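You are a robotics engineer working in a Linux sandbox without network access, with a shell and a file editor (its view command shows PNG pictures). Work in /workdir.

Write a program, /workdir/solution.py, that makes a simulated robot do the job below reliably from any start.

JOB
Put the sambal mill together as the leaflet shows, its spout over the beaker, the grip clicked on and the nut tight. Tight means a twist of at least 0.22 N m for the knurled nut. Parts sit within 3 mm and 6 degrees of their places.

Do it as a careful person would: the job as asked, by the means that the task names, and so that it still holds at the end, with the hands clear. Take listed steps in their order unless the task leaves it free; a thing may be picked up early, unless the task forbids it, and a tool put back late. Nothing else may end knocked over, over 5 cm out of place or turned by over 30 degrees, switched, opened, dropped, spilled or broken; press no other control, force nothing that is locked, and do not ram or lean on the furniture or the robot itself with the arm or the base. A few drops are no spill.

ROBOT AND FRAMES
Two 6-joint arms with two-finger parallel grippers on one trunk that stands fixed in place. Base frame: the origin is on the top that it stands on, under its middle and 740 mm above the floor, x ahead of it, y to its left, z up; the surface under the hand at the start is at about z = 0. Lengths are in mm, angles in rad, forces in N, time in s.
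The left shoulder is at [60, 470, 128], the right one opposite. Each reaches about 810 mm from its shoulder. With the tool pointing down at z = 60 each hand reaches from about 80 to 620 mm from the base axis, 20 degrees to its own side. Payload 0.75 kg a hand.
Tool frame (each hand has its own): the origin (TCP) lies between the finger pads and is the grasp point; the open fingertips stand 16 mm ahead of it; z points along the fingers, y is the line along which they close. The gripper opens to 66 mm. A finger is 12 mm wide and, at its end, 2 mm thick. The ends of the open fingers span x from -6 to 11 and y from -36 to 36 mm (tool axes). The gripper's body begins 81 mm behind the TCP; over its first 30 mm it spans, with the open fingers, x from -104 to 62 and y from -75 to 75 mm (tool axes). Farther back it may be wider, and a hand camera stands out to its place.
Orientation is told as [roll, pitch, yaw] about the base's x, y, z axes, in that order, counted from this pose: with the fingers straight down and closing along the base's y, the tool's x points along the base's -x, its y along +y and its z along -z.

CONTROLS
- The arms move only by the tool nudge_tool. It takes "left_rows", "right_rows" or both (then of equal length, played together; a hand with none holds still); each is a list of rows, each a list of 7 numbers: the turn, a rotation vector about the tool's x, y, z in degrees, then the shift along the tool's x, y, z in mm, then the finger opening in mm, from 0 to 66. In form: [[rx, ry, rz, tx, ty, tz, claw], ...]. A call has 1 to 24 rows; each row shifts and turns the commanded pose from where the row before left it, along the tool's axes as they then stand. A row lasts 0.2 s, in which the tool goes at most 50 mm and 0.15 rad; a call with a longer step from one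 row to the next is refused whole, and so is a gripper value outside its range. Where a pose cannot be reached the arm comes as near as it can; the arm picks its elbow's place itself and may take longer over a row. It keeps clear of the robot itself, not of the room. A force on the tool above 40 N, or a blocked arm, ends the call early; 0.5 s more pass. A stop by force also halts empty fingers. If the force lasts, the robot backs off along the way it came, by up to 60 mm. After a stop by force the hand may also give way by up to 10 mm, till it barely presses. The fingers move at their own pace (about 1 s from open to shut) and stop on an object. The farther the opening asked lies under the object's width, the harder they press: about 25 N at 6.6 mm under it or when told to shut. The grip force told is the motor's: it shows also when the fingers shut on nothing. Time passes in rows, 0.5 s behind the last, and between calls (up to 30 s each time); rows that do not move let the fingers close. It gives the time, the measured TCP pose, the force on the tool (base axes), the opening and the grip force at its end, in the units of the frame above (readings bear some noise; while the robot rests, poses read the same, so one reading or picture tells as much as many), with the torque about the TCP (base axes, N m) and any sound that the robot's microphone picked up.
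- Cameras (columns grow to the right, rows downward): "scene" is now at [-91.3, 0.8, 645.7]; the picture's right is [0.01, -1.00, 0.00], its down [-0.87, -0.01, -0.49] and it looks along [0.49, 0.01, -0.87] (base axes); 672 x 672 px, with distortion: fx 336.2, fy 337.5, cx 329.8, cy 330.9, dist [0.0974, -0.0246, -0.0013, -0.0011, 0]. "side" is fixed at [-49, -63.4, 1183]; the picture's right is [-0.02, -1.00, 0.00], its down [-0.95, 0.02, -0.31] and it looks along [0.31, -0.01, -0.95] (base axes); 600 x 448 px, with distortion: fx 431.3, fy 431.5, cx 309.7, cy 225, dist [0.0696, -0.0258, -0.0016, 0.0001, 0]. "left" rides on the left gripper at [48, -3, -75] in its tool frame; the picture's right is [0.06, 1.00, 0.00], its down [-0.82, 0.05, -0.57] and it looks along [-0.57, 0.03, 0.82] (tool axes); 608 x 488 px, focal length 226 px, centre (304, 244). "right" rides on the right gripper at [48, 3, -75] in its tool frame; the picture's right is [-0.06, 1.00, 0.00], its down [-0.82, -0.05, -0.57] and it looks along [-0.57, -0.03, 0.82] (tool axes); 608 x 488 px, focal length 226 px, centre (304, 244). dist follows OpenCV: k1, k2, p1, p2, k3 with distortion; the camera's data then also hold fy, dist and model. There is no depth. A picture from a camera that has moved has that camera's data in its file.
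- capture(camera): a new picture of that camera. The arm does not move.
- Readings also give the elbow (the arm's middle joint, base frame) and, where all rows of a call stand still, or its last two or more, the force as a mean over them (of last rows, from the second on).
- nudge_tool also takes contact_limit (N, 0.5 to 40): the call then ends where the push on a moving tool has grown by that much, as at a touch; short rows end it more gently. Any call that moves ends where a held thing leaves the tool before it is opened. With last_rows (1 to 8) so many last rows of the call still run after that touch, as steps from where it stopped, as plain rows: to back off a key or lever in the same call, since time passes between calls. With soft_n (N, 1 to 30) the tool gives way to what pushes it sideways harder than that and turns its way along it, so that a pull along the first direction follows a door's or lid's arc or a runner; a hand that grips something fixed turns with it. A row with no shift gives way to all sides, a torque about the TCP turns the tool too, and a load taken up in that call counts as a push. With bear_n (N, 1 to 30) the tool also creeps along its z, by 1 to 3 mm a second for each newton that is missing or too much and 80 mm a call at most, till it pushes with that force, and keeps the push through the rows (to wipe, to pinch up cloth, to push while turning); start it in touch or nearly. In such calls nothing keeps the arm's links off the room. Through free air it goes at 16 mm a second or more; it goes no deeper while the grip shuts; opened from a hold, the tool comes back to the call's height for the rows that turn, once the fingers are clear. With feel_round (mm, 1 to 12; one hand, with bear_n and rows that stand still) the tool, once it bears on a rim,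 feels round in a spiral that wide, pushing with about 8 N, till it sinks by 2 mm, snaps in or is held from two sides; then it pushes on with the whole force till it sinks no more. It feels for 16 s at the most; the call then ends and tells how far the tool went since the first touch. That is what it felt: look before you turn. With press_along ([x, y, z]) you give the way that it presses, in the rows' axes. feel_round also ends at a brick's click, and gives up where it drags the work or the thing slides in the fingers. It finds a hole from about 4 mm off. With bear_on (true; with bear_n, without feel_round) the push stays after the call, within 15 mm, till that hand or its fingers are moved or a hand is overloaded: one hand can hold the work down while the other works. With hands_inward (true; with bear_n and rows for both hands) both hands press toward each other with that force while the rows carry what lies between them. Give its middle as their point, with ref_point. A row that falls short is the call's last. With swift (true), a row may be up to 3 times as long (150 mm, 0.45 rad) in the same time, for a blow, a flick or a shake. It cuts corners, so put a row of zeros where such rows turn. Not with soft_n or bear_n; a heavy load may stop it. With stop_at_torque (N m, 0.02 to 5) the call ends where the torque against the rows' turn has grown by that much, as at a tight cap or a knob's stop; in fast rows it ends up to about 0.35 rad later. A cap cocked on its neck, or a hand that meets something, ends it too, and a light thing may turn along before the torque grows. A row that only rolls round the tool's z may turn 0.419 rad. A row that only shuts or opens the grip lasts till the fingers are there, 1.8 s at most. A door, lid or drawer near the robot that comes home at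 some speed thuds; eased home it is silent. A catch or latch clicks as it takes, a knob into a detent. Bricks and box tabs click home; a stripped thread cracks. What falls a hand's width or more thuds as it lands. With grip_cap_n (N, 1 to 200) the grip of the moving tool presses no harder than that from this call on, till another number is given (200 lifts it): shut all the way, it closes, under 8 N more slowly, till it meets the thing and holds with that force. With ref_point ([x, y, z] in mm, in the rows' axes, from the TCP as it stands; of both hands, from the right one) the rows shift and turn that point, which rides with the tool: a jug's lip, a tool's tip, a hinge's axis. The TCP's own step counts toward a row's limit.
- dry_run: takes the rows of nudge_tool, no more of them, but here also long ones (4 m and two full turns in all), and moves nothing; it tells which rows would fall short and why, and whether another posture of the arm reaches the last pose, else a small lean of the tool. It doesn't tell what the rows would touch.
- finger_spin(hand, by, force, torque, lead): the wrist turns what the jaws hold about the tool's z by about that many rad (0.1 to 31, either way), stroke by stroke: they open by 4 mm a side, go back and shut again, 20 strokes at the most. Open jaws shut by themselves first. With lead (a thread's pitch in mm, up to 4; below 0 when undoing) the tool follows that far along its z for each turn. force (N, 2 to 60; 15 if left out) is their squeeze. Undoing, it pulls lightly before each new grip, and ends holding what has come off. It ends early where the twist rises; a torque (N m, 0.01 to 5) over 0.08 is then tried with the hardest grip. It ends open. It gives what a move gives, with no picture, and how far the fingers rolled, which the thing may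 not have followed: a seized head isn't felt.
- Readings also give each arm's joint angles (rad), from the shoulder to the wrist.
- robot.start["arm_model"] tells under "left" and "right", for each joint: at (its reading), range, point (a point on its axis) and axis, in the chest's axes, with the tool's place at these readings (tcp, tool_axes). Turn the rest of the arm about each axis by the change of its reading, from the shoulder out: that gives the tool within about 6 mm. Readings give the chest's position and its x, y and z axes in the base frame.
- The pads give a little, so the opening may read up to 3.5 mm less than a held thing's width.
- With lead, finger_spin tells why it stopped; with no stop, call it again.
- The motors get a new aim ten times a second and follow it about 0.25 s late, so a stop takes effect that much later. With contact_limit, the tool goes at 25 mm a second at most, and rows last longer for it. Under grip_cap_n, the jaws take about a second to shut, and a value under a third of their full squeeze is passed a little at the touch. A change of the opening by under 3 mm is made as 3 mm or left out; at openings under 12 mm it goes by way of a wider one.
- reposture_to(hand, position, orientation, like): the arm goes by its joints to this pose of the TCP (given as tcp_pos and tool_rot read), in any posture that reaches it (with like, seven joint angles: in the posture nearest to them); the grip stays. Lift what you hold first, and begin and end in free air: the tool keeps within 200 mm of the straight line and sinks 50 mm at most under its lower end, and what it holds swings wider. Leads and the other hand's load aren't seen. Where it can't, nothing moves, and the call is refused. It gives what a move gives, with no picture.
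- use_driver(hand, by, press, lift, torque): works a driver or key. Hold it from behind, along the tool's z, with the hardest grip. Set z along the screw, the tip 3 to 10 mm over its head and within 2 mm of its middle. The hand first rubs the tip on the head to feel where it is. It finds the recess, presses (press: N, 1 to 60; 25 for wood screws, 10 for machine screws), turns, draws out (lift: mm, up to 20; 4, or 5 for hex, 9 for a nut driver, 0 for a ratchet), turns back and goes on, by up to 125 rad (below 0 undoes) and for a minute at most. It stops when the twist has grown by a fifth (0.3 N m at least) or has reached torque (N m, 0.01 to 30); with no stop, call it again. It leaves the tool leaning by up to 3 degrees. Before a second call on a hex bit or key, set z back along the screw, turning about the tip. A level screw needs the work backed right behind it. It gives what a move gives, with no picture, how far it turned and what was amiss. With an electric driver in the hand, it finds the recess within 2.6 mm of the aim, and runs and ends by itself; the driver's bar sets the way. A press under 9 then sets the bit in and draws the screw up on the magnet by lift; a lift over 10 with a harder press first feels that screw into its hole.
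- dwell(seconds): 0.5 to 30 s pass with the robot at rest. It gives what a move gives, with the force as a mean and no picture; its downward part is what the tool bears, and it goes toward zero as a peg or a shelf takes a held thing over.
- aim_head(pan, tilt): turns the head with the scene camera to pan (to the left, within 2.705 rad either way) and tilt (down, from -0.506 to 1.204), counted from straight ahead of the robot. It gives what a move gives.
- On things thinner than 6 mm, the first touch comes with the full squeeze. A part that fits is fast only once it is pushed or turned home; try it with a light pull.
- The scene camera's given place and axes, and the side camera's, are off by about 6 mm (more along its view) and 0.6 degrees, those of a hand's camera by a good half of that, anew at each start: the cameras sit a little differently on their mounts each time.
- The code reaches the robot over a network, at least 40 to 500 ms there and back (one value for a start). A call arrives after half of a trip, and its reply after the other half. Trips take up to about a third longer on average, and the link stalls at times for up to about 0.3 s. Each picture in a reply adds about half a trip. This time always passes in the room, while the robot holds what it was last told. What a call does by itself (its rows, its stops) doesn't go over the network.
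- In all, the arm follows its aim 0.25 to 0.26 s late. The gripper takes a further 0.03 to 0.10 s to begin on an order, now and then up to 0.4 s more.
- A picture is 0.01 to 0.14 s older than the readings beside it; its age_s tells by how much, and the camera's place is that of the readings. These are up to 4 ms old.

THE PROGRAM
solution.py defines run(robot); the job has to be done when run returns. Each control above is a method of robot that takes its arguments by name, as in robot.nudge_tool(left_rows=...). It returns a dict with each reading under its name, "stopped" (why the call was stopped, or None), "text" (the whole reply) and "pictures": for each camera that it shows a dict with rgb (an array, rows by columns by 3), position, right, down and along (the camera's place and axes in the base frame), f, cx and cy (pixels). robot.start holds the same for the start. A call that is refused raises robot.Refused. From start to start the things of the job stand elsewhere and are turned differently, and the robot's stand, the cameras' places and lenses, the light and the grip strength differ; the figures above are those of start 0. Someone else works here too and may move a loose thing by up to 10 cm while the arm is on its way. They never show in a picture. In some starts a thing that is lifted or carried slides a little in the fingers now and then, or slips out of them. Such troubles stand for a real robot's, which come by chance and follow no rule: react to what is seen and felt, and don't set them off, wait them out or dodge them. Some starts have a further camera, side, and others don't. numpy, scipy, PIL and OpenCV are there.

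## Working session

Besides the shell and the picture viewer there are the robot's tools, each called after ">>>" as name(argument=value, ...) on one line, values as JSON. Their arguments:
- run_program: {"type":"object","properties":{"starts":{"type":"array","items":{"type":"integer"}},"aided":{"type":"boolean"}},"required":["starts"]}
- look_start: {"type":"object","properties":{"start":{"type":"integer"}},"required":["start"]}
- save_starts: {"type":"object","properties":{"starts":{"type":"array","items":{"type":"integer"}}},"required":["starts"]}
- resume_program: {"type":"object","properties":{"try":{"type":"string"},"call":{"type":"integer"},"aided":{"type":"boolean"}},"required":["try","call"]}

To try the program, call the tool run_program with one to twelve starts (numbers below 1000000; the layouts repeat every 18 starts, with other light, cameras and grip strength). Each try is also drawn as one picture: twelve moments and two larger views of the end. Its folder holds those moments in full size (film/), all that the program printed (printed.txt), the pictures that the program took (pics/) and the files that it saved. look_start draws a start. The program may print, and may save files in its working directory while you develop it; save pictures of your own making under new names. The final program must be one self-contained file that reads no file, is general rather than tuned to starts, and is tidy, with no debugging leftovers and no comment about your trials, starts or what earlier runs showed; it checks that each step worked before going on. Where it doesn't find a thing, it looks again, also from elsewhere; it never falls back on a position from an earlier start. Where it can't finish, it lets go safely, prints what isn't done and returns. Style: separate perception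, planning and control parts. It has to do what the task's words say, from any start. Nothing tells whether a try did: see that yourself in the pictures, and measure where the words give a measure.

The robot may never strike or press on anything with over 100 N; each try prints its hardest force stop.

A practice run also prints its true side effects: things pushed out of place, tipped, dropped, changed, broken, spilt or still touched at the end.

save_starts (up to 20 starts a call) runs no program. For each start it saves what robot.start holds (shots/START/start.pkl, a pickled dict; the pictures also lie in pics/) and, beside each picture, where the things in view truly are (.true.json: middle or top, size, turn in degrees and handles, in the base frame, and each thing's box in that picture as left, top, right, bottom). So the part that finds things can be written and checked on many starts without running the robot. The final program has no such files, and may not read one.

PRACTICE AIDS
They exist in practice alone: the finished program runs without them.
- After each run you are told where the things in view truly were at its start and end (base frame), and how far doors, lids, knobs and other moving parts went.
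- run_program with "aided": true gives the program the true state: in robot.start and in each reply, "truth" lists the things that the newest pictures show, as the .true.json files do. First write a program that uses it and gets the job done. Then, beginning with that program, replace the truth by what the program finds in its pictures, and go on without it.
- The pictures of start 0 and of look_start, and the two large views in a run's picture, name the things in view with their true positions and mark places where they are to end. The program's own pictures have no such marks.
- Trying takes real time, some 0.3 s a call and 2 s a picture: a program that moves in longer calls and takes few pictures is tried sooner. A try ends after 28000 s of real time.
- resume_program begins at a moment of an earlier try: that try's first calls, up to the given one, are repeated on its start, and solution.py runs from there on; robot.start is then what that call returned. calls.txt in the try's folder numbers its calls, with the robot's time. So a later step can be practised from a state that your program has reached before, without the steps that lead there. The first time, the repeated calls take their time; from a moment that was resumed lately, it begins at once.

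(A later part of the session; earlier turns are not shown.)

```bash
cd /workdir/dev; cat src/a_head.py src/b_shapes.py
```

```text
"""Assembles the sambal mill with two arms, guided by the head camera and the hand cameras.

The file has four parts: geometry (frames and the shapes of the things), perception, planning and control.
Lengths are in mm; angles are in degrees unless a name says otherwise.
"""
from copy import copy
from typing import NamedTuple

import cv2
import numpy as np
from scipy import ndimage
from scipy.optimize import least_squares, linear_sum_assignment
from scipy.spatial import ConvexHull, cKDTree
from scipy.spatial.transform import Rotation

UP = np.array([0.0, 0.0, 1.0])


class Trouble(Exception):
    """A step did not work out."""


# ======================================================================================================
# Geometry
# ======================================================================================================

def turn(axis, degrees):
    """Rotation matrix about a named axis or a vector."""
    if isinstance(axis, str):
        axis = np.eye(3)['xyz'.index(axis)]
    return Rotation.from_rotvec(unit(axis) * np.radians(degrees)).as_matrix()


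def rotvec(matrix):
    return np.degrees(Rotation.from_matrix(matrix).as_rotvec())


def from_rotvec(degrees):
    return Rotation.from_rotvec(np.radians(degrees)).as_matrix()


def unit(vector):
    vector = np.asarray(vector, float)
    return vector / (np.linalg.norm(vector, axis=-1, keepdims=True) + 1e-12)


def frame(position=(0, 0, 0), axes=np.eye(3)):
    pose = np.eye(4)
    pose[:3, :3], pose[:3, 3] = axes, position
    return pose


def standing(x, y, z=0.0, yaw=0.0):
    return frame((x, y, z), turn('z', yaw))


def inverse(pose):
    return frame(-pose[:3, :3].T @ pose[:3, 3], pose[:3, :3].T)


def carry(pose, points):
    return np.asarray(points, float) @ pose[:3, :3].T + pose[:3, 3]


def shifted(pose, shift):
    return frame(pose[:3, 3] + shift, pose[:3, :3])


def stepped(pose, step):
    """The pose shifted by step[:3] and turned about its own origin by the rotation vector step[3:]."""
    return frame(pose[:3, 3] + step[:3], from_rotvec(step[3:]) @ pose[:3, :3])


def step_between(start, end):
    return np.concatenate([end[:3, 3] - start[:3, 3], rotvec(end[:3, :3] @ start[:3, :3].T)])


def yaw_of(pose):
    return np.degrees(np.arctan2(pose[1, 0] - pose[0, 1], pose[0, 0] + pose[1, 1]))


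def angle_between(a, b):
    return np.degrees(np.arccos(np.clip(unit(a) @ unit(b), -1, 1)))


def wrap(degrees, period=360.0):
    return (degrees + period / 2) % period - period / 2


def aligning(a, b):
    """The smallest rotation that takes direction a to direction b."""
    axis = np.cross(a, b)
    return turn(axis, angle_between(a, b)) if np.linalg.norm(axis) > 1e-9 else np.eye(3)


def regular(corners, flats, phase=0.0, centre=(0, 0)):
    """Regular polygon by its width across flats; the first flat faces the direction phase."""
    angles = np.radians(phase + (np.arange(corners) + 0.5) * 360 / corners)
    return np.c_[np.cos(angles), np.sin(angles)] * flats / 2 / np.cos(np.pi / corners) + centre


def rectangle(x0, x1, y0, y1):
    return np.array([(x0, y0), (x1, y0), (x1, y1), (x0, y1)], float)


class Outline:
    """A filled polygon with a quick test of whether points lie well inside it."""
    CELL = 0.25

    def __init__(self, corners, margin):
        corners = np.asarray(corners, float)
        self.low = corners.min(0) - 2
        size = np.ceil((corners.max(0) + 2 - self.low) / self.CELL).astype(int)
        grid = np.zeros((size[1], size[0]), np.uint8)
        cv2.fillPoly(grid, [np.round((corners - self.low) / self.CELL * 16).astype(np.int32)], 1, shift=4)
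        reach = int(round(abs(margin) / self.CELL))
        self.grid = (cv2.erode if margin > 0 else cv2.dilate)(grid, np.ones((2 * reach + 1,) * 2, np.uint8)) > 0

    def holds(self, a, b):
        column = np.clip((a - self.low[0]) / self.CELL + 0.5, 0, self.grid.shape[1] - 1).astype(np.intp)
        row = np.clip((b - self.low[1]) / self.CELL + 0.5, 0, self.grid.shape[0] - 1).astype(np.intp)
        return self.grid[row, column]


def circle(radius, step):
    angles = np.linspace(0, 2 * np.pi, int(np.ceil(2 * np.pi * radius / step)), endpoint=False)
    return radius * np.c_[np.cos(angles), np.sin(angles)]


def along_outline(corners, step):
    """Points on a closed polygon, no farther apart than step."""
    return np.vstack([np.linspace(a, b, int(np.ceil(np.linalg.norm(b - a) / step)), endpoint=False)
                      for a, b in zip(corners, np.roll(corners, -1, 0))])


class Edges(NamedTuple):
    """Points on edges, each with its tangent, the length that it stands for, its weight and whether the picture
    must be brighter on the tangent's left."""
    points: np.ndarray
    tangents: np.ndarray
    spans: np.ndarray
    weights: np.ndarray
    signed: np.ndarray
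    labels: np.ndarray  # DEV


def joined(edges):
    return Edges(*map(np.concatenate, zip(*edges)))


class Shape:
    """A rigid thing: the edges that show in pictures, the solids that hide them and points on its skin."""
    SKIN, GRAIN = 0.5, 6.0

    def __init__(self, spacing=1.5):
        self.spacing = spacing
        self.cloud, self.pieces = np.zeros((0, 3)), []
        self.fixed, self.cones, self.solids = [], [], []
        self.names = []  # DEV
        self.low = self.high = np.zeros(3)

    def _edge(self, points, tangents, signed=False, label=0):
        count = len(points)
        return Edges(points, tangents, np.full(count, self.spacing), np.ones(count), np.full(count, signed),
                     np.full(count, label))

    def _skin(self, loops):
        first = len(self.cloud)
        self.cloud = np.vstack([self.cloud, *loops])
        self.pieces.append((first, len(self.cloud)))
        self.low, self.high = self.cloud.min(0) - 1, self.cloud.max(0) + 1

    def ring(self, radius, z, centre=(0, 0), arc=(0, 360), bright=0):
        """A circular edge; bright tells whether, seen from above, it is brighter inside (1) or outside (-1)."""
        count = max(12, int(np.radians(arc[1] - arc[0]) * radius / self.spacing))
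        angles = np.radians(arc[0] + (np.arange(count) + 0.5) / count * (arc[1] - arc[0]))
        cos, sin = np.cos(angles), np.sin(angles)
        points = np.c_[centre[0] + radius * cos, centre[1] + radius * sin, np.full(count, z)]
        self.fixed.append(self._edge(points, np.c_[-sin, cos, np.zeros(count)] * (bright or 1), bool(bright), len(self.names)))
        self.names.append(('ring', radius, z, tuple(centre)))  # DEV
        return self

    def line(self, start, end):
        self.fixed.append(self._straight(np.array(start, float), np.array(end, float), len(self.names)))
        self.names.append(('line', tuple(start), tuple(end)))  # DEV
        return self

    def _straight(self, start, end, label=0):
        count = max(2, int(np.linalg.norm(end - start) / self.spacing))
        share = (np.arange(count)[:, None] + 0.5) / count
        return self._edge(start + share * (end - start), np.tile(unit(end - start), (count, 1)), False, label)

    def loop(self, corners, z):
        for a, b in zip(corners, np.roll(corners, -1, 0)):
            self.line((*a, z), (*b, z))
        return self

    def posts(self, corners, z0, z1):
        for corner in corners:
            self.line((*corner, z0), (*corner, z1))
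        return self

    def flank(self, r0, z0, r1, z1, centre=(0, 0)):
        """The two outline edges of a cylinder or cone, which move with the viewpoint."""
        self.cones.append((r0, z0, r1, z1, centre, len(self.names)))
        self.names.append(('flank', r0, z0, r1, z1, tuple(centre)))  # DEV
        return self

    def lathe(self, profile, centre=(0, 0)):
        profile = np.array(profile, float)
        self._skin([np.c_[circle(r, self.GRAIN) + centre, np.full(len(circle(r, self.GRAIN)), z)]
                    for r, z in along_outline(profile, self.GRAIN)])
        profile[profile[:, 0] == 0, 0] = -1.5
        outline = Outline(profile, self.SKIN)
        self.solids.append((True, lambda p: outline.holds(np.hypot(p[..., 0] - centre[0], p[..., 1] - centre[1]),
                                                          p[..., 2])))
        return self

    def prism(self, corners, z0, z1, solid=True):
        """Adds an upright prism or, with solid false, cuts it out of what has been added so far."""
        skin = self.SKIN if solid else -self.SKIN
        outline = Outline(corners, skin)
        if solid:
            rim = along_outline(corners, self.GRAIN)
            self._skin([np.c_[rim, np.full(len(rim), z)]
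                        for z in np.linspace(z0, z1, int(np.ceil((z1 - z0) / self.GRAIN)) + 1)])
        self.solids.append((solid, lambda p: outline.holds(p[..., 0], p[..., 1])
                            & (p[..., 2] > z0 + skin) & (p[..., 2] < z1 - skin)))
        return self

    def holds(self, points):
        inside = np.zeros(points.shape[:-1], bool)
        for solid, test in self.solids:
            inside = inside | test(points) if solid else inside & ~test(points)
        return inside

    def hides(self, points, eye):
        """Which points (in the shape's frame) it hides from the eye."""
        hidden = np.zeros(len(points), bool)
        if not self.solids:
            return hidden
        rays = eye - points
        length = np.linalg.norm(rays, axis=1)
        rays = rays / length[:, None] + 1e-9
        a, b = (self.low - points) / rays, (self.high - points) / rays
        enter = np.maximum(np.minimum(a, b).max(1), 0)
        leave = np.minimum(np.maximum(a, b).min(1), length)
        hit = np.flatnonzero(leave > enter)
        if len(hit):
            depth = enter[hit, None] + np.arange(0, (leave - enter)[hit].max() + 1, 1.0)
            depth = np.minimum(depth, leave[hit, None])
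            hidden[hit] = self.holds(points[hit, None] + depth[..., None] * rays[hit, None]).any(1)
        return hidden

    def edges(self, eye):
        """All edges as seen from the eye (in the shape's frame)."""
        edges = list(self.fixed)
        for r0, z0, r1, z1, centre, label in self.cones:
            away = eye[:2] - centre
            cosine = (r0 + (r1 - r0) / (z1 - z0) * (eye[2] - z0)) / (np.hypot(*away) + 1e-9)
            for side in (-1, 1) if abs(cosine) < 0.98 else ():
                angle = np.arctan2(away[1], away[0]) + side * np.arccos(cosine)
                out = np.array([np.cos(angle), np.sin(angle)])
                edges.append(self._straight(np.r_[centre + r0 * out, z0], np.r_[centre + r1 * out, z1], label))
        return joined(edges)


class Group:
    """Shapes that stand fixed to each other, each as (shape, pose, weight of its edges)."""

    def __init__(self, members):
        self.members = members

    def hides(self, points, eye):
        hidden = np.zeros(len(points), bool)
        for shape, pose, _ in self.members:
            back = inverse(pose)
            hidden[~hidden] = shape.hides(carry(back, points[~hidden]), carry(back, eye))
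        return hidden

    def edges(self, eye):
        edges = [(shape.edges(carry(inverse(pose), eye)), pose, weight) for shape, pose, weight in self.members if weight]
        return joined([own._replace(points=carry(pose, own.points), tangents=own.tangents @ pose[:3, :3].T,
                                    weights=own.weights * weight) for own, pose, weight in edges])


# The shapes of the things. Each stands on z = 0 with its axis at the origin. The base's x runs from the beaker's
# ring to the spindle, the pan's spout points along its -x and the crank's arm along its +x.

PLATE_TOP, FLANGE_TOP, BOSS_TOP, SPINDLE_TOP, SPINDLE_RADIUS = 10.0, 70.0, 86.2, 216.0, 4.75
RING_X, CRANK_LENGTH, PIN_TOP = -92.1, 85.0, 35.0


def tube(spacing, inner, outer, z0, z1):
    shape = Shape(spacing).lathe([(inner, z0), (outer, z0), (outer, z1), (inner, z1)])
    return shape.ring(outer, z0).ring(outer, z1).ring(inner, z1).flank(outer, z0, outer, z1)


def base_shape():
    plate, boss = rectangle(-129.2, 54.4, -69.4, 69.4), regular(4, 20)
    shape = Shape(1.5).prism(plate, 0, PLATE_TOP).loop(plate, PLATE_TOP).loop(plate, 0)
    for bolt in rectangle(-114.7, 40, -54.9, 54.9):
        shape.ring(6.45, 16, bolt)
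    shape.ring(27.4, 14.6, (RING_X, 0))
    shape.lathe([(0, 0), (33.7, 0), (33.7, PLATE_TOP), (21.1, 24), (21.1, 64), (34, 64), (34, FLANGE_TOP),
                 (0, FLANGE_TOP)])
    shape.ring(21.1, 24).flank(21.1, 24, 21.1, 64).ring(33.8, 64).ring(33.8, FLANGE_TOP)
    shape.prism(boss, FLANGE_TOP - 1, BOSS_TOP).loop(boss, FLANGE_TOP).loop(boss, BOSS_TOP)
    return shape.posts(boss, FLANGE_TOP, BOSS_TOP)


def spindle_shape():
    r = SPINDLE_RADIUS
    shape = Shape(1.0).lathe([(0, BOSS_TOP - 2), (r, BOSS_TOP - 2), (r, SPINDLE_TOP), (0, SPINDLE_TOP)])
    return shape.flank(r, BOSS_TOP, r, SPINDLE_TOP - 1).ring(4.2, SPINDLE_TOP)


def beaker_shape():
    shape = Shape(1.5).lathe([(0, 0), (25, 0), (28, 45), (26, 45), (23, 2), (0, 2)])
    return shape.ring(28, 45).ring(26, 45).ring(25, 0).ring(23, 2).flank(25, 0, 28, 45)


def pan_shape():
    hole = regular(4, 21.2)
    shape = Shape(1.5).lathe([(0, 0), (55, 0), (55, 28), (52, 28), (52, 4), (0, 4)]).prism(hole, -1, 4, False)
    shape.prism(rectangle(-80, -50, -13.8, 13.8), 0, 28).prism(rectangle(-81, -45, -11, 11), 4, 29, False)
    for radius, z in ((55, 28), (52, 28), (55, 0), (52, 4)):
        shape.ring(radius, z, arc=(-166, 166))
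    for side in (-1, 1):
        for y, z in ((13.8, 28), (11, 28), (13.8, 0), (11, 4)):
            shape.line((-52, side * y, z), (-80, side * y, z))
        shape.line((-80, side * 13.8, 0), (-80, side * 13.8, 28))
    return shape.line((-80, -11, 4), (-80, 11, 4)).loop(hole, 4).flank(55, 0, 55, 28)


def stone_shape():
    hole = regular(4, 21.0)
    shape = Shape(1.2).lathe([(0, 0), (29, 0), (29, 22), (0, 22)]).prism(hole, -1, 23, False)
    return shape.loop(hole, 22).ring(29, 22).ring(29, 0).flank(29, 0, 29, 22)


def runner_shape():
    hexagon = regular(6, 18, 30)
    shape = tube(1.2, 19, 29, 0, 21).lathe([(5.5, 0), (12.5, 0), (12.5, 66), (5.5, 66)])
    shape.prism(hexagon, 65, 79).loop(hexagon, 79).loop(regular(6, 15.9, 30), 80).posts(hexagon, 66, 79)
    return shape.flank(12.5, 21, 12.5, 66).ring(12.5, 66).ring(5.5, 80)


def hopper_shape():
    shape = Shape(1.5).lathe([(30, 0), (33, 0), (33, 6), (28, 11), (51, 35.4), (51, 46), (48, 46), (48, 36),
                              (23.6, 9.5), (23.6, 6), (30, 6)])
    shape.ring(51, 46).ring(48, 46).ring(51, 35.4).ring(48, 36).ring(23.6, 9.5).ring(33, 0).ring(33, 6)
    return shape.flank(51, 35.4, 51, 46).flank(28, 11, 51, 35.4).flank(33, 0, 33, 6)


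def crank_shape():
    end = (CRANK_LENGTH, 0)
    shape = Shape(1.0).lathe([(5.3, 0), (17, 0), (17, 14), (15, 14), (15, 17), (5.3, 17)])
    shape.prism(rectangle(12, CRANK_LENGTH, -8, 8), 0, 10.2)
    shape.lathe([(0, 0), (11, 0), (11, 10.2), (4, 10.2), (4, PIN_TOP), (0, PIN_TOP)], end)
    shape.ring(17, 0).ring(17, 14).ring(15, 17).ring(5.3, 17).flank(17, 0, 17, 14)
    shape.ring(11, 0, end).ring(11, 10.2, end, (-135, 135)).flank(11, 0, 11, 10.2, end)
    for y, z in ((-8, 0), (8, 0), (-8, 10.2), (8, 10.2)):
        shape.line((16, y, z), (CRANK_LENGTH - 8, y, z))
    return shape.flank(4, 10.2, 4, PIN_TOP - 1, end).ring(4, PIN_TOP - 1, end).ring(4, 10.2, end)


def spring_shape():
    shape = Shape(0.6).lathe([(6.1, 0), (8.5, 0), (8.5, 17.2), (6.1, 17.2)])
    return shape.ring(8.25, 16.8, bright=1).ring(6.3, 16.8, bright=-1).ring(6.1, 1.3).flank(8.5, 1, 8.5, 16)


def nut_shape():
    return tube(0.8, 5.2, 16.8, 4, 15).lathe([(5.2, 0), (10, 0), (10, 5), (5.2, 5)])


def grip_shape():
    profile = [(11.5, 0), (11.5, 25), (14.8, 30), (14.8, 42), (10, 48)]
    shape = Shape(1.0).lathe([(0, 0)] + profile + [(0, 48)])
    for (r0, z0), (r1, z1) in zip(profile, profile[1:]):
        shape.flank(r0, z0, r1, z1)
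    return shape.ring(11.5, 0).ring(14.8, 30).ring(14.8, 42).ring(10, 48)


def leaflet_shape():
    shape = Shape(4.0).prism(rectangle(0, 2, -210, 210), 0, 300)
    for y in (-150, -90, -30, 30, 90, 150):
        shape.prism(rectangle(0, 2, y - 30, y + 30), 0, 300)
    for z in (0, 97, 186, 275, 300):
        shape.line((-1, -205, z), (-1, 205, z))
    for y, z0, z1 in ((-210, 0, 300), (-122, 97, 275), (-41, 8, 275), (41, 97, 275), (122, 8, 275), (210, 0, 300)):
        shape.line((-1, y, z0), (-1, y, z1))
    return shape


def robot_body():
    """The mast and the feet of the arms as (shape, pose)."""
    mast = Shape().lathe([(0, 0), (49, 0), (49, 46), (0, 46)]).prism(regular(4, 62), 46, 110)
    foot = Shape().lathe([(0, 0), (108, 0), (108, 20), (0, 20)]).lathe([(0, 20), (66, 20), (62, 150), (0, 150)])
    foot.prism(rectangle(-215, 0, -60, 60), 0, 80)
    return [(mast, standing(0, 0)), (Shape().prism(regular(4, 38), 0, 450), frame((-10, 0, 105), turn('y', -19))),
            (foot, standing(60, 470)), (foot, standing(60, -470))]


ROBOT_BODY = robot_body()
SHAPES = {'base': base_shape(), 'spindle': spindle_shape(), 'leaflet': leaflet_shape(),
          'beaker': beaker_shape(), 'pan': pan_shape(), 'stone': stone_shape(),
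          'spacer': tube(0.6, 5.8, 9, 0, 10).ring(5.8, 0), 'runner': runner_shape(), 'hopper': hopper_shape(),
          'crank': crank_shape(), 'spring': spring_shape(), 'nut': nut_shape(), 'grip': grip_shape()}
ROUND = ('beaker', 'spacer', 'hopper', 'spring', 'nut', 'grip')
```

```bash
cd /workdir/dev; cat src/c_vision.py src/d_survey.py
```

```text
# ======================================================================================================
# Perception: pictures and the fitting of shapes to their edges
# ======================================================================================================

class View:
    """One picture with its camera."""

    def __init__(self, picture):
        self.rgb = np.asarray(picture['rgb'])[..., :3]
        axes = np.array([picture['right'], picture['down'], picture['along']], float).T
        self.pose = frame(picture['position'], Rotation.from_matrix(axes).as_matrix())
        self.focal = np.array([picture['f'], picture.get('fy', picture['f'])], float)
        self.centre = np.array([picture['cx'], picture['cy']], float) - 0.5
        self.dist = np.array(picture.get('dist', np.zeros(5)), float)
        self.size = np.array(self.rgb.shape[1::-1])
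        self.blocked = np.zeros(self.rgb.shape[:2], bool)
        self._slopes = {}

    @property
    def eye(self):
        return self.pose[:3, 3]

    def project(self, points):
        local = (np.asarray(points, float) - self.eye) @ self.pose[:3, :3]
        flat = local[..., :2] / np.maximum(local[..., 2:], 1.0)
        if self.dist.any():
            k1, k2, p1, p2, k3 = self.dist
            x, y = flat[..., 0], flat[..., 1]
            rr = np.minimum(x * x + y * y, 3.0)
            gain = 1 + rr * (k1 + rr * (k2 + rr * k3))
            flat = np.stack([x * gain + 2 * p1 * x * y + p2 * (rr + 2 * x * x),
                             y * gain + 2 * p2 * x * y + p1 * (rr + 2 * y * y)], -1)
        return flat * self.focal + self.centre

    def rays(self, pixels):
        flat = (np.asarray(pixels, float).reshape(-1, 2) - self.centre) / self.focal
        if self.dist.any():
            flat = cv2.undistortPoints(flat[:, None], np.eye(3), self.dist)[:, 0]
        return unit(np.c_[flat, np.ones(len(flat))] @ self.pose[:3, :3].T)

    def on_level(self, pixels, z):
        rays = self.rays(pixels)
        return self.eye + rays * ((z - self.eye[2]) / np.minimum(rays[:, 2], -1e-3))[:, None]

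    def shows(self, pixels, border=3):
        inside = ((pixels > border) & (pixels < self.size - 1 - border)).all(-1)
        at = np.clip(np.round(pixels), 0, self.size - 1).astype(np.intp)
        return inside & ~self.blocked[at[..., 1], at[..., 0]]

    def slopes(self, blur):
        """Structure tensor (xx, xy, yy) of the colour slopes in units of the grain's slope, and the grey slopes."""
        if blur not in self._slopes:
            tone = cv2.GaussianBlur(np.sqrt(self.rgb.astype(np.float32) + 6), (0, 0), blur)
            grey = tone.mean(2, keepdims=True)
            tone = np.concatenate([grey, 1.2 * (tone - grey)], 2)
            gx, gy = (cv2.Scharr(tone, cv2.CV_32F, dx, 1 - dx, scale=1 / 32) for dx in (1, 0))
            tensor = np.dstack([(gx * gx).sum(2), (gx * gy).sum(2), (gy * gy).sum(2)])
            grain = max(float(np.median(tensor[..., 0] + tensor[..., 2])) / 2, (0.012 / blur) ** 2)
            self._slopes[blur] = tensor / grain, np.dstack([gx[..., 0], gy[..., 0]])
        return self._slopes[blur]

    def contrast(self, pixels, normals, signed, blur):
        """How sharply the picture changes across the given normals (pixels: rows by columns by 2)."""
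        where = pixels.astype(np.float32)
        tensor, grey = (cv2.remap(layer, where[..., 0], where[..., 1], cv2.INTER_LINEAR) for layer in self.slopes(blur))
        nx, ny = normals[..., 0], normals[..., 1]
        across = tensor[..., 0] * nx * nx + 2 * tensor[..., 1] * nx * ny + tensor[..., 2] * ny * ny
        along = tensor[..., 0] + tensor[..., 2] - across
        return np.sqrt(np.maximum(across - 2.0 * along, 0)) * ~(signed & ((grey * normals).sum(-1) < 0))


def edge_worth(contrast):
    """From 0 for grain to 1 for a plain edge."""
    return contrast ** 2 / (contrast ** 2 + 6.0 ** 2)


class Trace:
    """The edges of a shape that one view can see, in the shape's frame."""

    def __init__(self, view, shape, pose, others=()):
        eye = carry(inverse(pose), view.eye)
        edges = shape.edges(eye)
        world = carry(pose, edges.points)
        keep = view.shows(view.project(world)) & ((world - view.eye) @ view.pose[:3, 2] > 20)
        keep[keep] = ~shape.hides(edges.points[keep], eye)
        for other, other_pose in others:
            back = inverse(other_pose)
            keep[keep] = ~other.hides(carry(back, world[keep]), carry(back, view.eye))
        self.view, self.points, self.tangents, self.signed = view, edges.points[keep], edges.tangents[keep], edges.signed[keep]
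        self.lengths = np.minimum(self.place(pose)[3] * edges.spans[keep], 4.0) * edges.weights[keep]
        self.labels = edges.labels[keep]  # DEV

    def place(self, pose):
        """World points, their pixels, the edges' normals in the picture and pixels per mm along the edges."""
        world = carry(pose, self.points)
        pixels = self.view.project(world)
        along = (self.view.project(world + 0.1 * self.tangents @ pose[:3, :3].T) - pixels) * 10
        return world, pixels, unit(along)[:, ::-1] * (1, -1), np.linalg.norm(along, axis=1)

    def score(self, pose, blur=0.8):
        """The share of the edges' length that the picture bears out."""
        if not len(self.points):
            return 0.0
        _, pixels, normals, _ = self.place(pose)
        worth = edge_worth(self.view.contrast(pixels[None], normals[None], self.signed, blur)[0])
        return float(worth @ self.lengths / self.lengths.sum())

    def match(self, pose, spread):
        """For each point the offset to the likeliest edge across it, its weight and its change per pose step."""
        world, pixels, normals, _ = self.place(pose)
        offsets = np.arange(-2.5 * spread - 1, 2.5 * spread + 1.01, 0.5)
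        contrast = self.view.contrast(pixels[:, None] + offsets[:, None] * normals[:, None], normals[:, None],
                                      self.signed[:, None], 0.8 if spread < 3 else 1.4)
        before, here, after = contrast[:, :-2], contrast[:, 1:-1], contrast[:, 2:]
        peak = (here >= before) & (here > after)
        where = offsets[1:-1] + 0.25 * (after - before) / np.maximum(2 * here - before - after, 1e-6) * peak
        merit = peak * edge_worth(here) * np.exp(-0.5 * (where / spread) ** 2)
        best = np.argmax(merit * (1 + 0.15 * np.log1p(here)), 1)
        rows = np.arange(len(best))
        pull = np.stack([((self.view.project(world + 0.1 * axis) - pixels) * normals).sum(1) * 10
                         for axis in np.eye(3)], 1)
        change = np.c_[pull, np.radians(np.cross(world - pose[:3, 3], pull))]
        return where[rows, best], merit[rows, best] * self.lengths, change


class Fit:
    """A fitted pose, the share of its edges that were found, their length in pixels and the pose's covariance."""

    def __init__(self, pose, score, length, covariance):
        self.pose, self.score, self.length, self.covariance = pose, score, length, covariance

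    @property
    def evidence(self):
        """Unlike the score, this does not gain by hiding edges."""
        return (self.score - 0.3) * self.length


def fit_shape(view, shape, pose, doubt, others=(), spreads=(4, 3, 2, 2, 1.3, 1.3, 0.9, 0.9), prior=None):
    """Moves the pose till the shape's edges lie on the picture's.

    doubt holds the six standard deviations (or the covariance) of the prior pose, by default the given one.
    """
    prior = pose if prior is None else prior
    doubt = np.asarray(doubt, float)
    belief = np.diag(1 / doubt ** 2) if doubt.ndim == 1 else np.linalg.inv(doubt)
    known = belief
    for count, spread in enumerate(spreads):
        if count % 3 == 0:
            trace = Trace(view, shape, pose, others)
            if len(trace.points) < 8:
                return Fit(pose, 0.0, 0.0, np.linalg.inv(belief))
        offsets, weights, change = trace.match(pose, spread)
        weights = weights * 0.4 / max(spread, 1.0)
        known = belief + change.T @ (change * weights[:, None])
        pull = change.T @ (weights * offsets) + belief @ step_between(pose, prior)
        pose = stepped(pose, np.linalg.solve(known, pull))
    return Fit(pose, trace.score(pose), float(trace.lengths.sum()), np.linalg.inv(known))


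def probe_shape(view, shape, pose, scatter, doubt, others=(), prior=None, tries=300, keep=4):
    """Tries poses scattered (by this covariance) round the given one and fits the likeliest ones closely."""
    trace = Trace(view, shape, pose, others)
    steps = np.random.default_rng(0).multivariate_normal(np.zeros(6), scatter, tries, method='eigh')
    starts = sorted((stepped(pose, step) for step in steps), key=lambda start: -trace.score(start, 1.1))
    prior = pose if prior is None else prior
    fits = [fit_shape(view, shape, start, doubt, others, (1.5, 1.2, 0.9), prior) for start in [pose] + starts[:keep]]
    return fit_shape(view, shape, max(fits, key=lambda fit: fit.evidence).pose, doubt, others, (1.2, 0.9, 0.9), prior)


def spun(pose, yaws):
    """The pose turned about the upright through its origin by each of the yaws."""
    return [frame(pose[:3, 3], turn('z', yaw) @ pose[:3, :3]) for yaw in yaws]


def seek_shape(view, shape, starts, doubt, reach, others=(), keep=3):
    """Tries the shape within reach of each of the poses in starts and fits the likeliest tries."""
    step = 1.6 * np.linalg.norm(starts[0][:3, 3] - view.eye) / view.focal[0]
    line = np.arange(-int(reach / step), int(reach / step) + 1) * step
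    shifts = np.stack(np.broadcast_arrays(line[:, None], line, 0.0), -1)
    tries = []
    for start in starts:
        trace = Trace(view, shape, start, others)
        if len(trace.points) < 8:
            continue
        some = slice(None, None, 1 + len(trace.points) // 140)
        world, _, normals, _ = trace.place(start)
        pixels = view.project(world[some] + shifts.reshape(-1, 1, 3))
        worth = edge_worth(view.contrast(pixels, normals[some], trace.signed[some], 1.4) * 0.4) * view.shows(pixels)
        scores = (worth.mean(1).reshape(shifts.shape[:2]) - 0.1) * trace.lengths.sum() ** 0.5
        for at in zip(*np.nonzero(scores == ndimage.maximum_filter(scores, 5))):
            tries.append((scores[at], start, shifts[at]))
    tries.sort(key=lambda entry: -entry[0])
    fits = [fit_shape(view, shape, shifted(start, shift), doubt, others) for _, start, shift in tries[:keep]]
    return max(fits, key=lambda fit: fit.evidence, default=Fit(starts[0], 0.0, 0.0, np.eye(6)))


def silhouette(view, shape, pose, border=0):
    """The pixels that a thing covers, its holes included, and a border round them."""
    covered = np.zeros(view.blocked.shape, np.uint8)
    pixels = np.round(view.project(carry(pose, shape.cloud))).astype(np.int32)
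    for first, last in shape.pieces:
        cv2.fillConvexPoly(covered, cv2.convexHull(np.clip(pixels[first:last], -2000, 2000)), 1)
    return cv2.dilate(covered, np.ones((2 * border + 1,) * 2, np.uint8)) > 0


# ======================================================================================================
# Perception: finding the things on the table
# ======================================================================================================

TABLE_X, TABLE_Y, CELL = (-190.0, 720.0), (-580.0, 580.0), 2.5
TABLE_GRID = np.stack(np.meshgrid(np.arange(*TABLE_X, CELL), np.arange(*TABLE_Y, CELL), indexing='ij'), -1)

# Of each part: its colour, the radius and height of its bulk, and the yaws at which it looks different.
LOOKS = {'beaker': ('grey', 26, 36, (0,)), 'pan': ('grey', 52, 20, range(0, 360, 12)),
         'stone': ('dark', 28, 14, range(0, 90, 15)), 'spacer': ('brass', 9, 6, (0,)),
         'runner': ('dark', 29, 18, (0, 15, 30, 45)), 'hopper': ('grey', 48, 36, (0,)),
         'crank': ('green', 16, 9, range(0, 360, 8)), 'spring': ('grey', 10, 9, (0,)), 'nut': ('brass', 16, 9, (0,)),
         'grip': ('wood', 16, 14, range(0, 360, 15))}
RESTING_DOUBT = (6, 6, 2, 0.6, 0.6, 6)
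LYING = frame((0, 0, 14.0), turn('y', -84)) @ frame((0, 0, -24))


def ramp(values, low, high):
    return np.clip((values - low) / (high - low), 0, 1).astype(np.float32)


def from_above(view, layer, z):
    """A layer of the picture, laid out on the table's grid at this height."""
    pixels = view.project(np.dstack([TABLE_GRID, np.full(TABLE_GRID.shape[:2], z)])).astype(np.float32)
    return cv2.remap(layer.astype(np.float32), pixels[..., 0], pixels[..., 1], cv2.INTER_LINEAR)


def colour_layers(view):
    """How much each pixel looks like each material, judged against the bare table around it."""
    tone = np.log(cv2.GaussianBlur(view.rgb.astype(np.float32), (0, 0), 0.7) + 3)
    tone = np.dstack([tone.mean(2), tone[..., 0] - tone[..., 1], tone[..., 1] - tone[..., 2]])
    spots = view.project(np.dstack([TABLE_GRID, np.zeros(TABLE_GRID.shape[:2])])[20:-80:3, 40:-40:3].reshape(-1, 3))
    spots = np.round(spots[view.shows(spots)]).astype(np.intp)
    table = np.median(tone[spots[:, 1], spots[:, 0]], 0)
    for limits in ((0.3, 0.06, 0.08), (0.12, 0.04, 0.05)):
        bare = ((np.abs(tone - table) < limits).all(2) & ~view.blocked).astype(np.float32)[..., None]
        sums = cv2.blur(cv2.blur(np.dstack([tone * bare, bare]), (61, 61)), (61, 61))
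        table = (sums[..., :3] + 0.02 * table) / (sums[..., 3:] + 0.02)
    light, red, yellow = np.moveaxis(tone - table, 2, 0)
    grey = ramp(np.abs(red), 0.16, 0.1) * ramp(yellow, 0.16, 0.08) * ramp(light + 2 * yellow, -0.16, -0.36)
    layers = {'grey': grey, 'dark': grey * ramp(light, -0.35, -0.55), 'green': ramp(red, -0.12, -0.25),
              'brass': ramp(yellow - red, 0.05, 0.2) * ramp(red, -0.02, 0.05),
              'wood': ramp(red, 0.16, 0.28) * ramp(red, 0.9, 0.7) * ramp(yellow - red, 0.15, 0.0),
              'any': np.maximum(ramp(light, -0.25, -0.45), ramp(np.hypot(red, yellow), 0.12, 0.2))}
    return {name: layer * ~view.blocked for name, layer in layers.items()}


def peaks(scores, count, floor, apart):
    """Table positions of the highest local peaks."""
    found = np.argwhere((scores == ndimage.maximum_filter(scores, int(apart / CELL))) & (scores > floor))
    found = found[np.argsort(-scores[found[:, 0], found[:, 1]])[:count]]
    return TABLE_GRID[found[:, 0], found[:, 1]]


def disc_mean(grid, radius):
    size = 2 * int(round(radius / CELL)) + 1
    disc = cv2.getStructuringElement(cv2.MORPH_ELLIPSE, (size, size)).astype(np.float32)
    return cv2.filter2D(grid, -1, disc / disc.sum())


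def covered_by(view, things, border):
    return np.any([silhouette(view, shape, pose, border) for shape, pose in things], 0)


def find_base(view):
    """The base's fit in a picture of the whole table, or None."""
    green = from_above(view, colour_layers(view)['green'], PLATE_TOP)
    middles = peaks(disc_mean(green, 70), 1, 0.3, 100)
    if not len(middles):
        return None
    starts = [standing(*middles[0], 0, yaw) @ frame((25, 0, 0)) for yaw in range(0, 360, 6)]
    bare = Group([(SHAPES[name], np.eye(4), 1.0) for name in ('base', 'spindle')])
    fit = seek_shape(view, bare, starts, (10, 10, 6, 0.7, 0.7, 4), 36, ROBOT_BODY, keep=5)
    return fit if fit.score > 0.3 else None


def find_leaflet(view, base):
    """The pose of the leaflet, which leans somewhere behind the base, or None."""
    starts = [standing(base[0, 3] + 200, y, 0, yaw) @ frame(axes=turn('y', 26))
              for y in (-280, 0, 280) for yaw in (-4, 0, 4)]
    fit = seek_shape(view, SHAPES['leaflet'], starts, (10, 10, 4, 0.7, 2, 4), 145, keep=5)
    return fit.pose if fit.score > 0.3 else None


def find_clutter(view, known):
    """Points that stand for whatever else lies on the table."""
    strange = colour_layers(view)['any'] * ~covered_by(view, known, 9)
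    cells = TABLE_GRID[::4, ::4][(disc_mean(from_above(view, strange, 10), 8) > 0.5)[::4, ::4]]
    return np.vstack([np.c_[cells, np.full(len(cells), z)] for z in (10, 30, 50)])


class Search:
    """Seeks parts in one picture; known lists the (shape, pose) of all that stands fixed."""

    def __init__(self, view, known):
        self.view, self.known, self.free = view, known, ~covered_by(view, known, 2)
        self.layers = {name: layer * self.free for name, layer in colour_layers(view).items()}

    def shown(self, name, pose):
        """The share of a part so placed that the picture would show."""
        pixels = self.view.project(carry(pose, SHAPES[name].cloud))
        at = np.round(pixels[self.view.shows(pixels)]).astype(np.intp)
        return self.free[at[:, 1], at[:, 0]].sum() / len(pixels)

    def merit(self, name, fit):
        """How well the edges and the colours inside and round a fit bear it out."""
        outline, near, wide = (silhouette(self.view, SHAPES[name], fit.pose, border) for border in (0, 2, 5))
        inside, outside = outline & self.free & ~self.view.blocked, wide & ~near
        if not inside.any() or not outside.any():
            return 0.0
        layer = self.layers[LOOKS[name][0]]
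        filled = min(1.0, layer[inside].mean() / 0.45)
        return fit.score * min(1.0, 1.6 * self.shown(name, fit.pose)) * filled * (1 - layer[outside].mean()) ** 2

    def recheck(self, name, pose):
        """(merit, name, pose) of a part near where it is supposed to be."""
        fit = seek_shape(self.view, SHAPES[name], [pose], RESTING_DOUBT, 9, self.known, keep=2)
        return self.merit(name, fit), name, fit.pose

    def sightings(self, name):
        """(merit, name, pose) wherever the part may be."""
        colour, radius, height, _ = LOOKS[name]
        grid = from_above(self.view, self.layers[colour], height)
        around = from_above(self.view, np.maximum(self.layers[colour], self.layers['any']), height)
        near, wide = 1.1 * radius + 5, 1.5 * radius + 14
        rim = (disc_mean(around, wide) * wide ** 2 - disc_mean(around, near) * near ** 2) / (wide ** 2 - near ** 2)
        starts = [standing(x, y) @ (LYING if name == 'grip' else np.eye(4))
                  for x, y in peaks(disc_mean(grid, radius) - rim, 5, 0.12, 2 * radius)]
        fits = [seek_resting(self.view, name, start, 10 + 0.15 * radius, self.known) for start in starts]
        return [(self.merit(name, fit), name, fit.pose) for fit in fits]


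def share_out(found):
    """Gives each part at most one (merit, pose) and each place at most one part, so that the merits add up best."""
    names, places, best = sorted({name for _, name, _ in found}), [], {}
    for merit, name, pose in sorted(found, key=lambda entry: -entry[0]):
        middle = middle_of(name, pose)[:2]
        near = [np.linalg.norm(middle - place) < 0.7 * (LOOKS[name][1] + radius) + 8 for place, radius in places]
        if not any(near):
            places.append((middle, LOOKS[name][1]))
        if merit > 0.25:
            best.setdefault((names.index(name), (near + [True]).index(True)), (merit, pose))
    merits = np.zeros((len(names), len(places)))
    for at, (merit, _) in best.items():
        merits[at] = merit ** 2
    return {names[row]: best[row, column] for row, column in zip(*linear_sum_assignment(-merits))
            if (row, column) in best}


def middle_of(name, pose):
    return carry(pose, (0, 0, SHAPES[name].high[2] / 2))


def seek_resting(view, name, start, reach, others, doubt=RESTING_DOUBT):
    """Seeks a part that rests on the table near the start, at any yaw."""
    middle = middle_of(name, start)
    starts = [frame(middle, turn('z', yaw)) @ shifted(start, -middle) for yaw in LOOKS[name][3]]
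    return seek_shape(view, SHAPES[name], starts, doubt, reach, others, keep=3 if len(starts) < 5 else 6)
```

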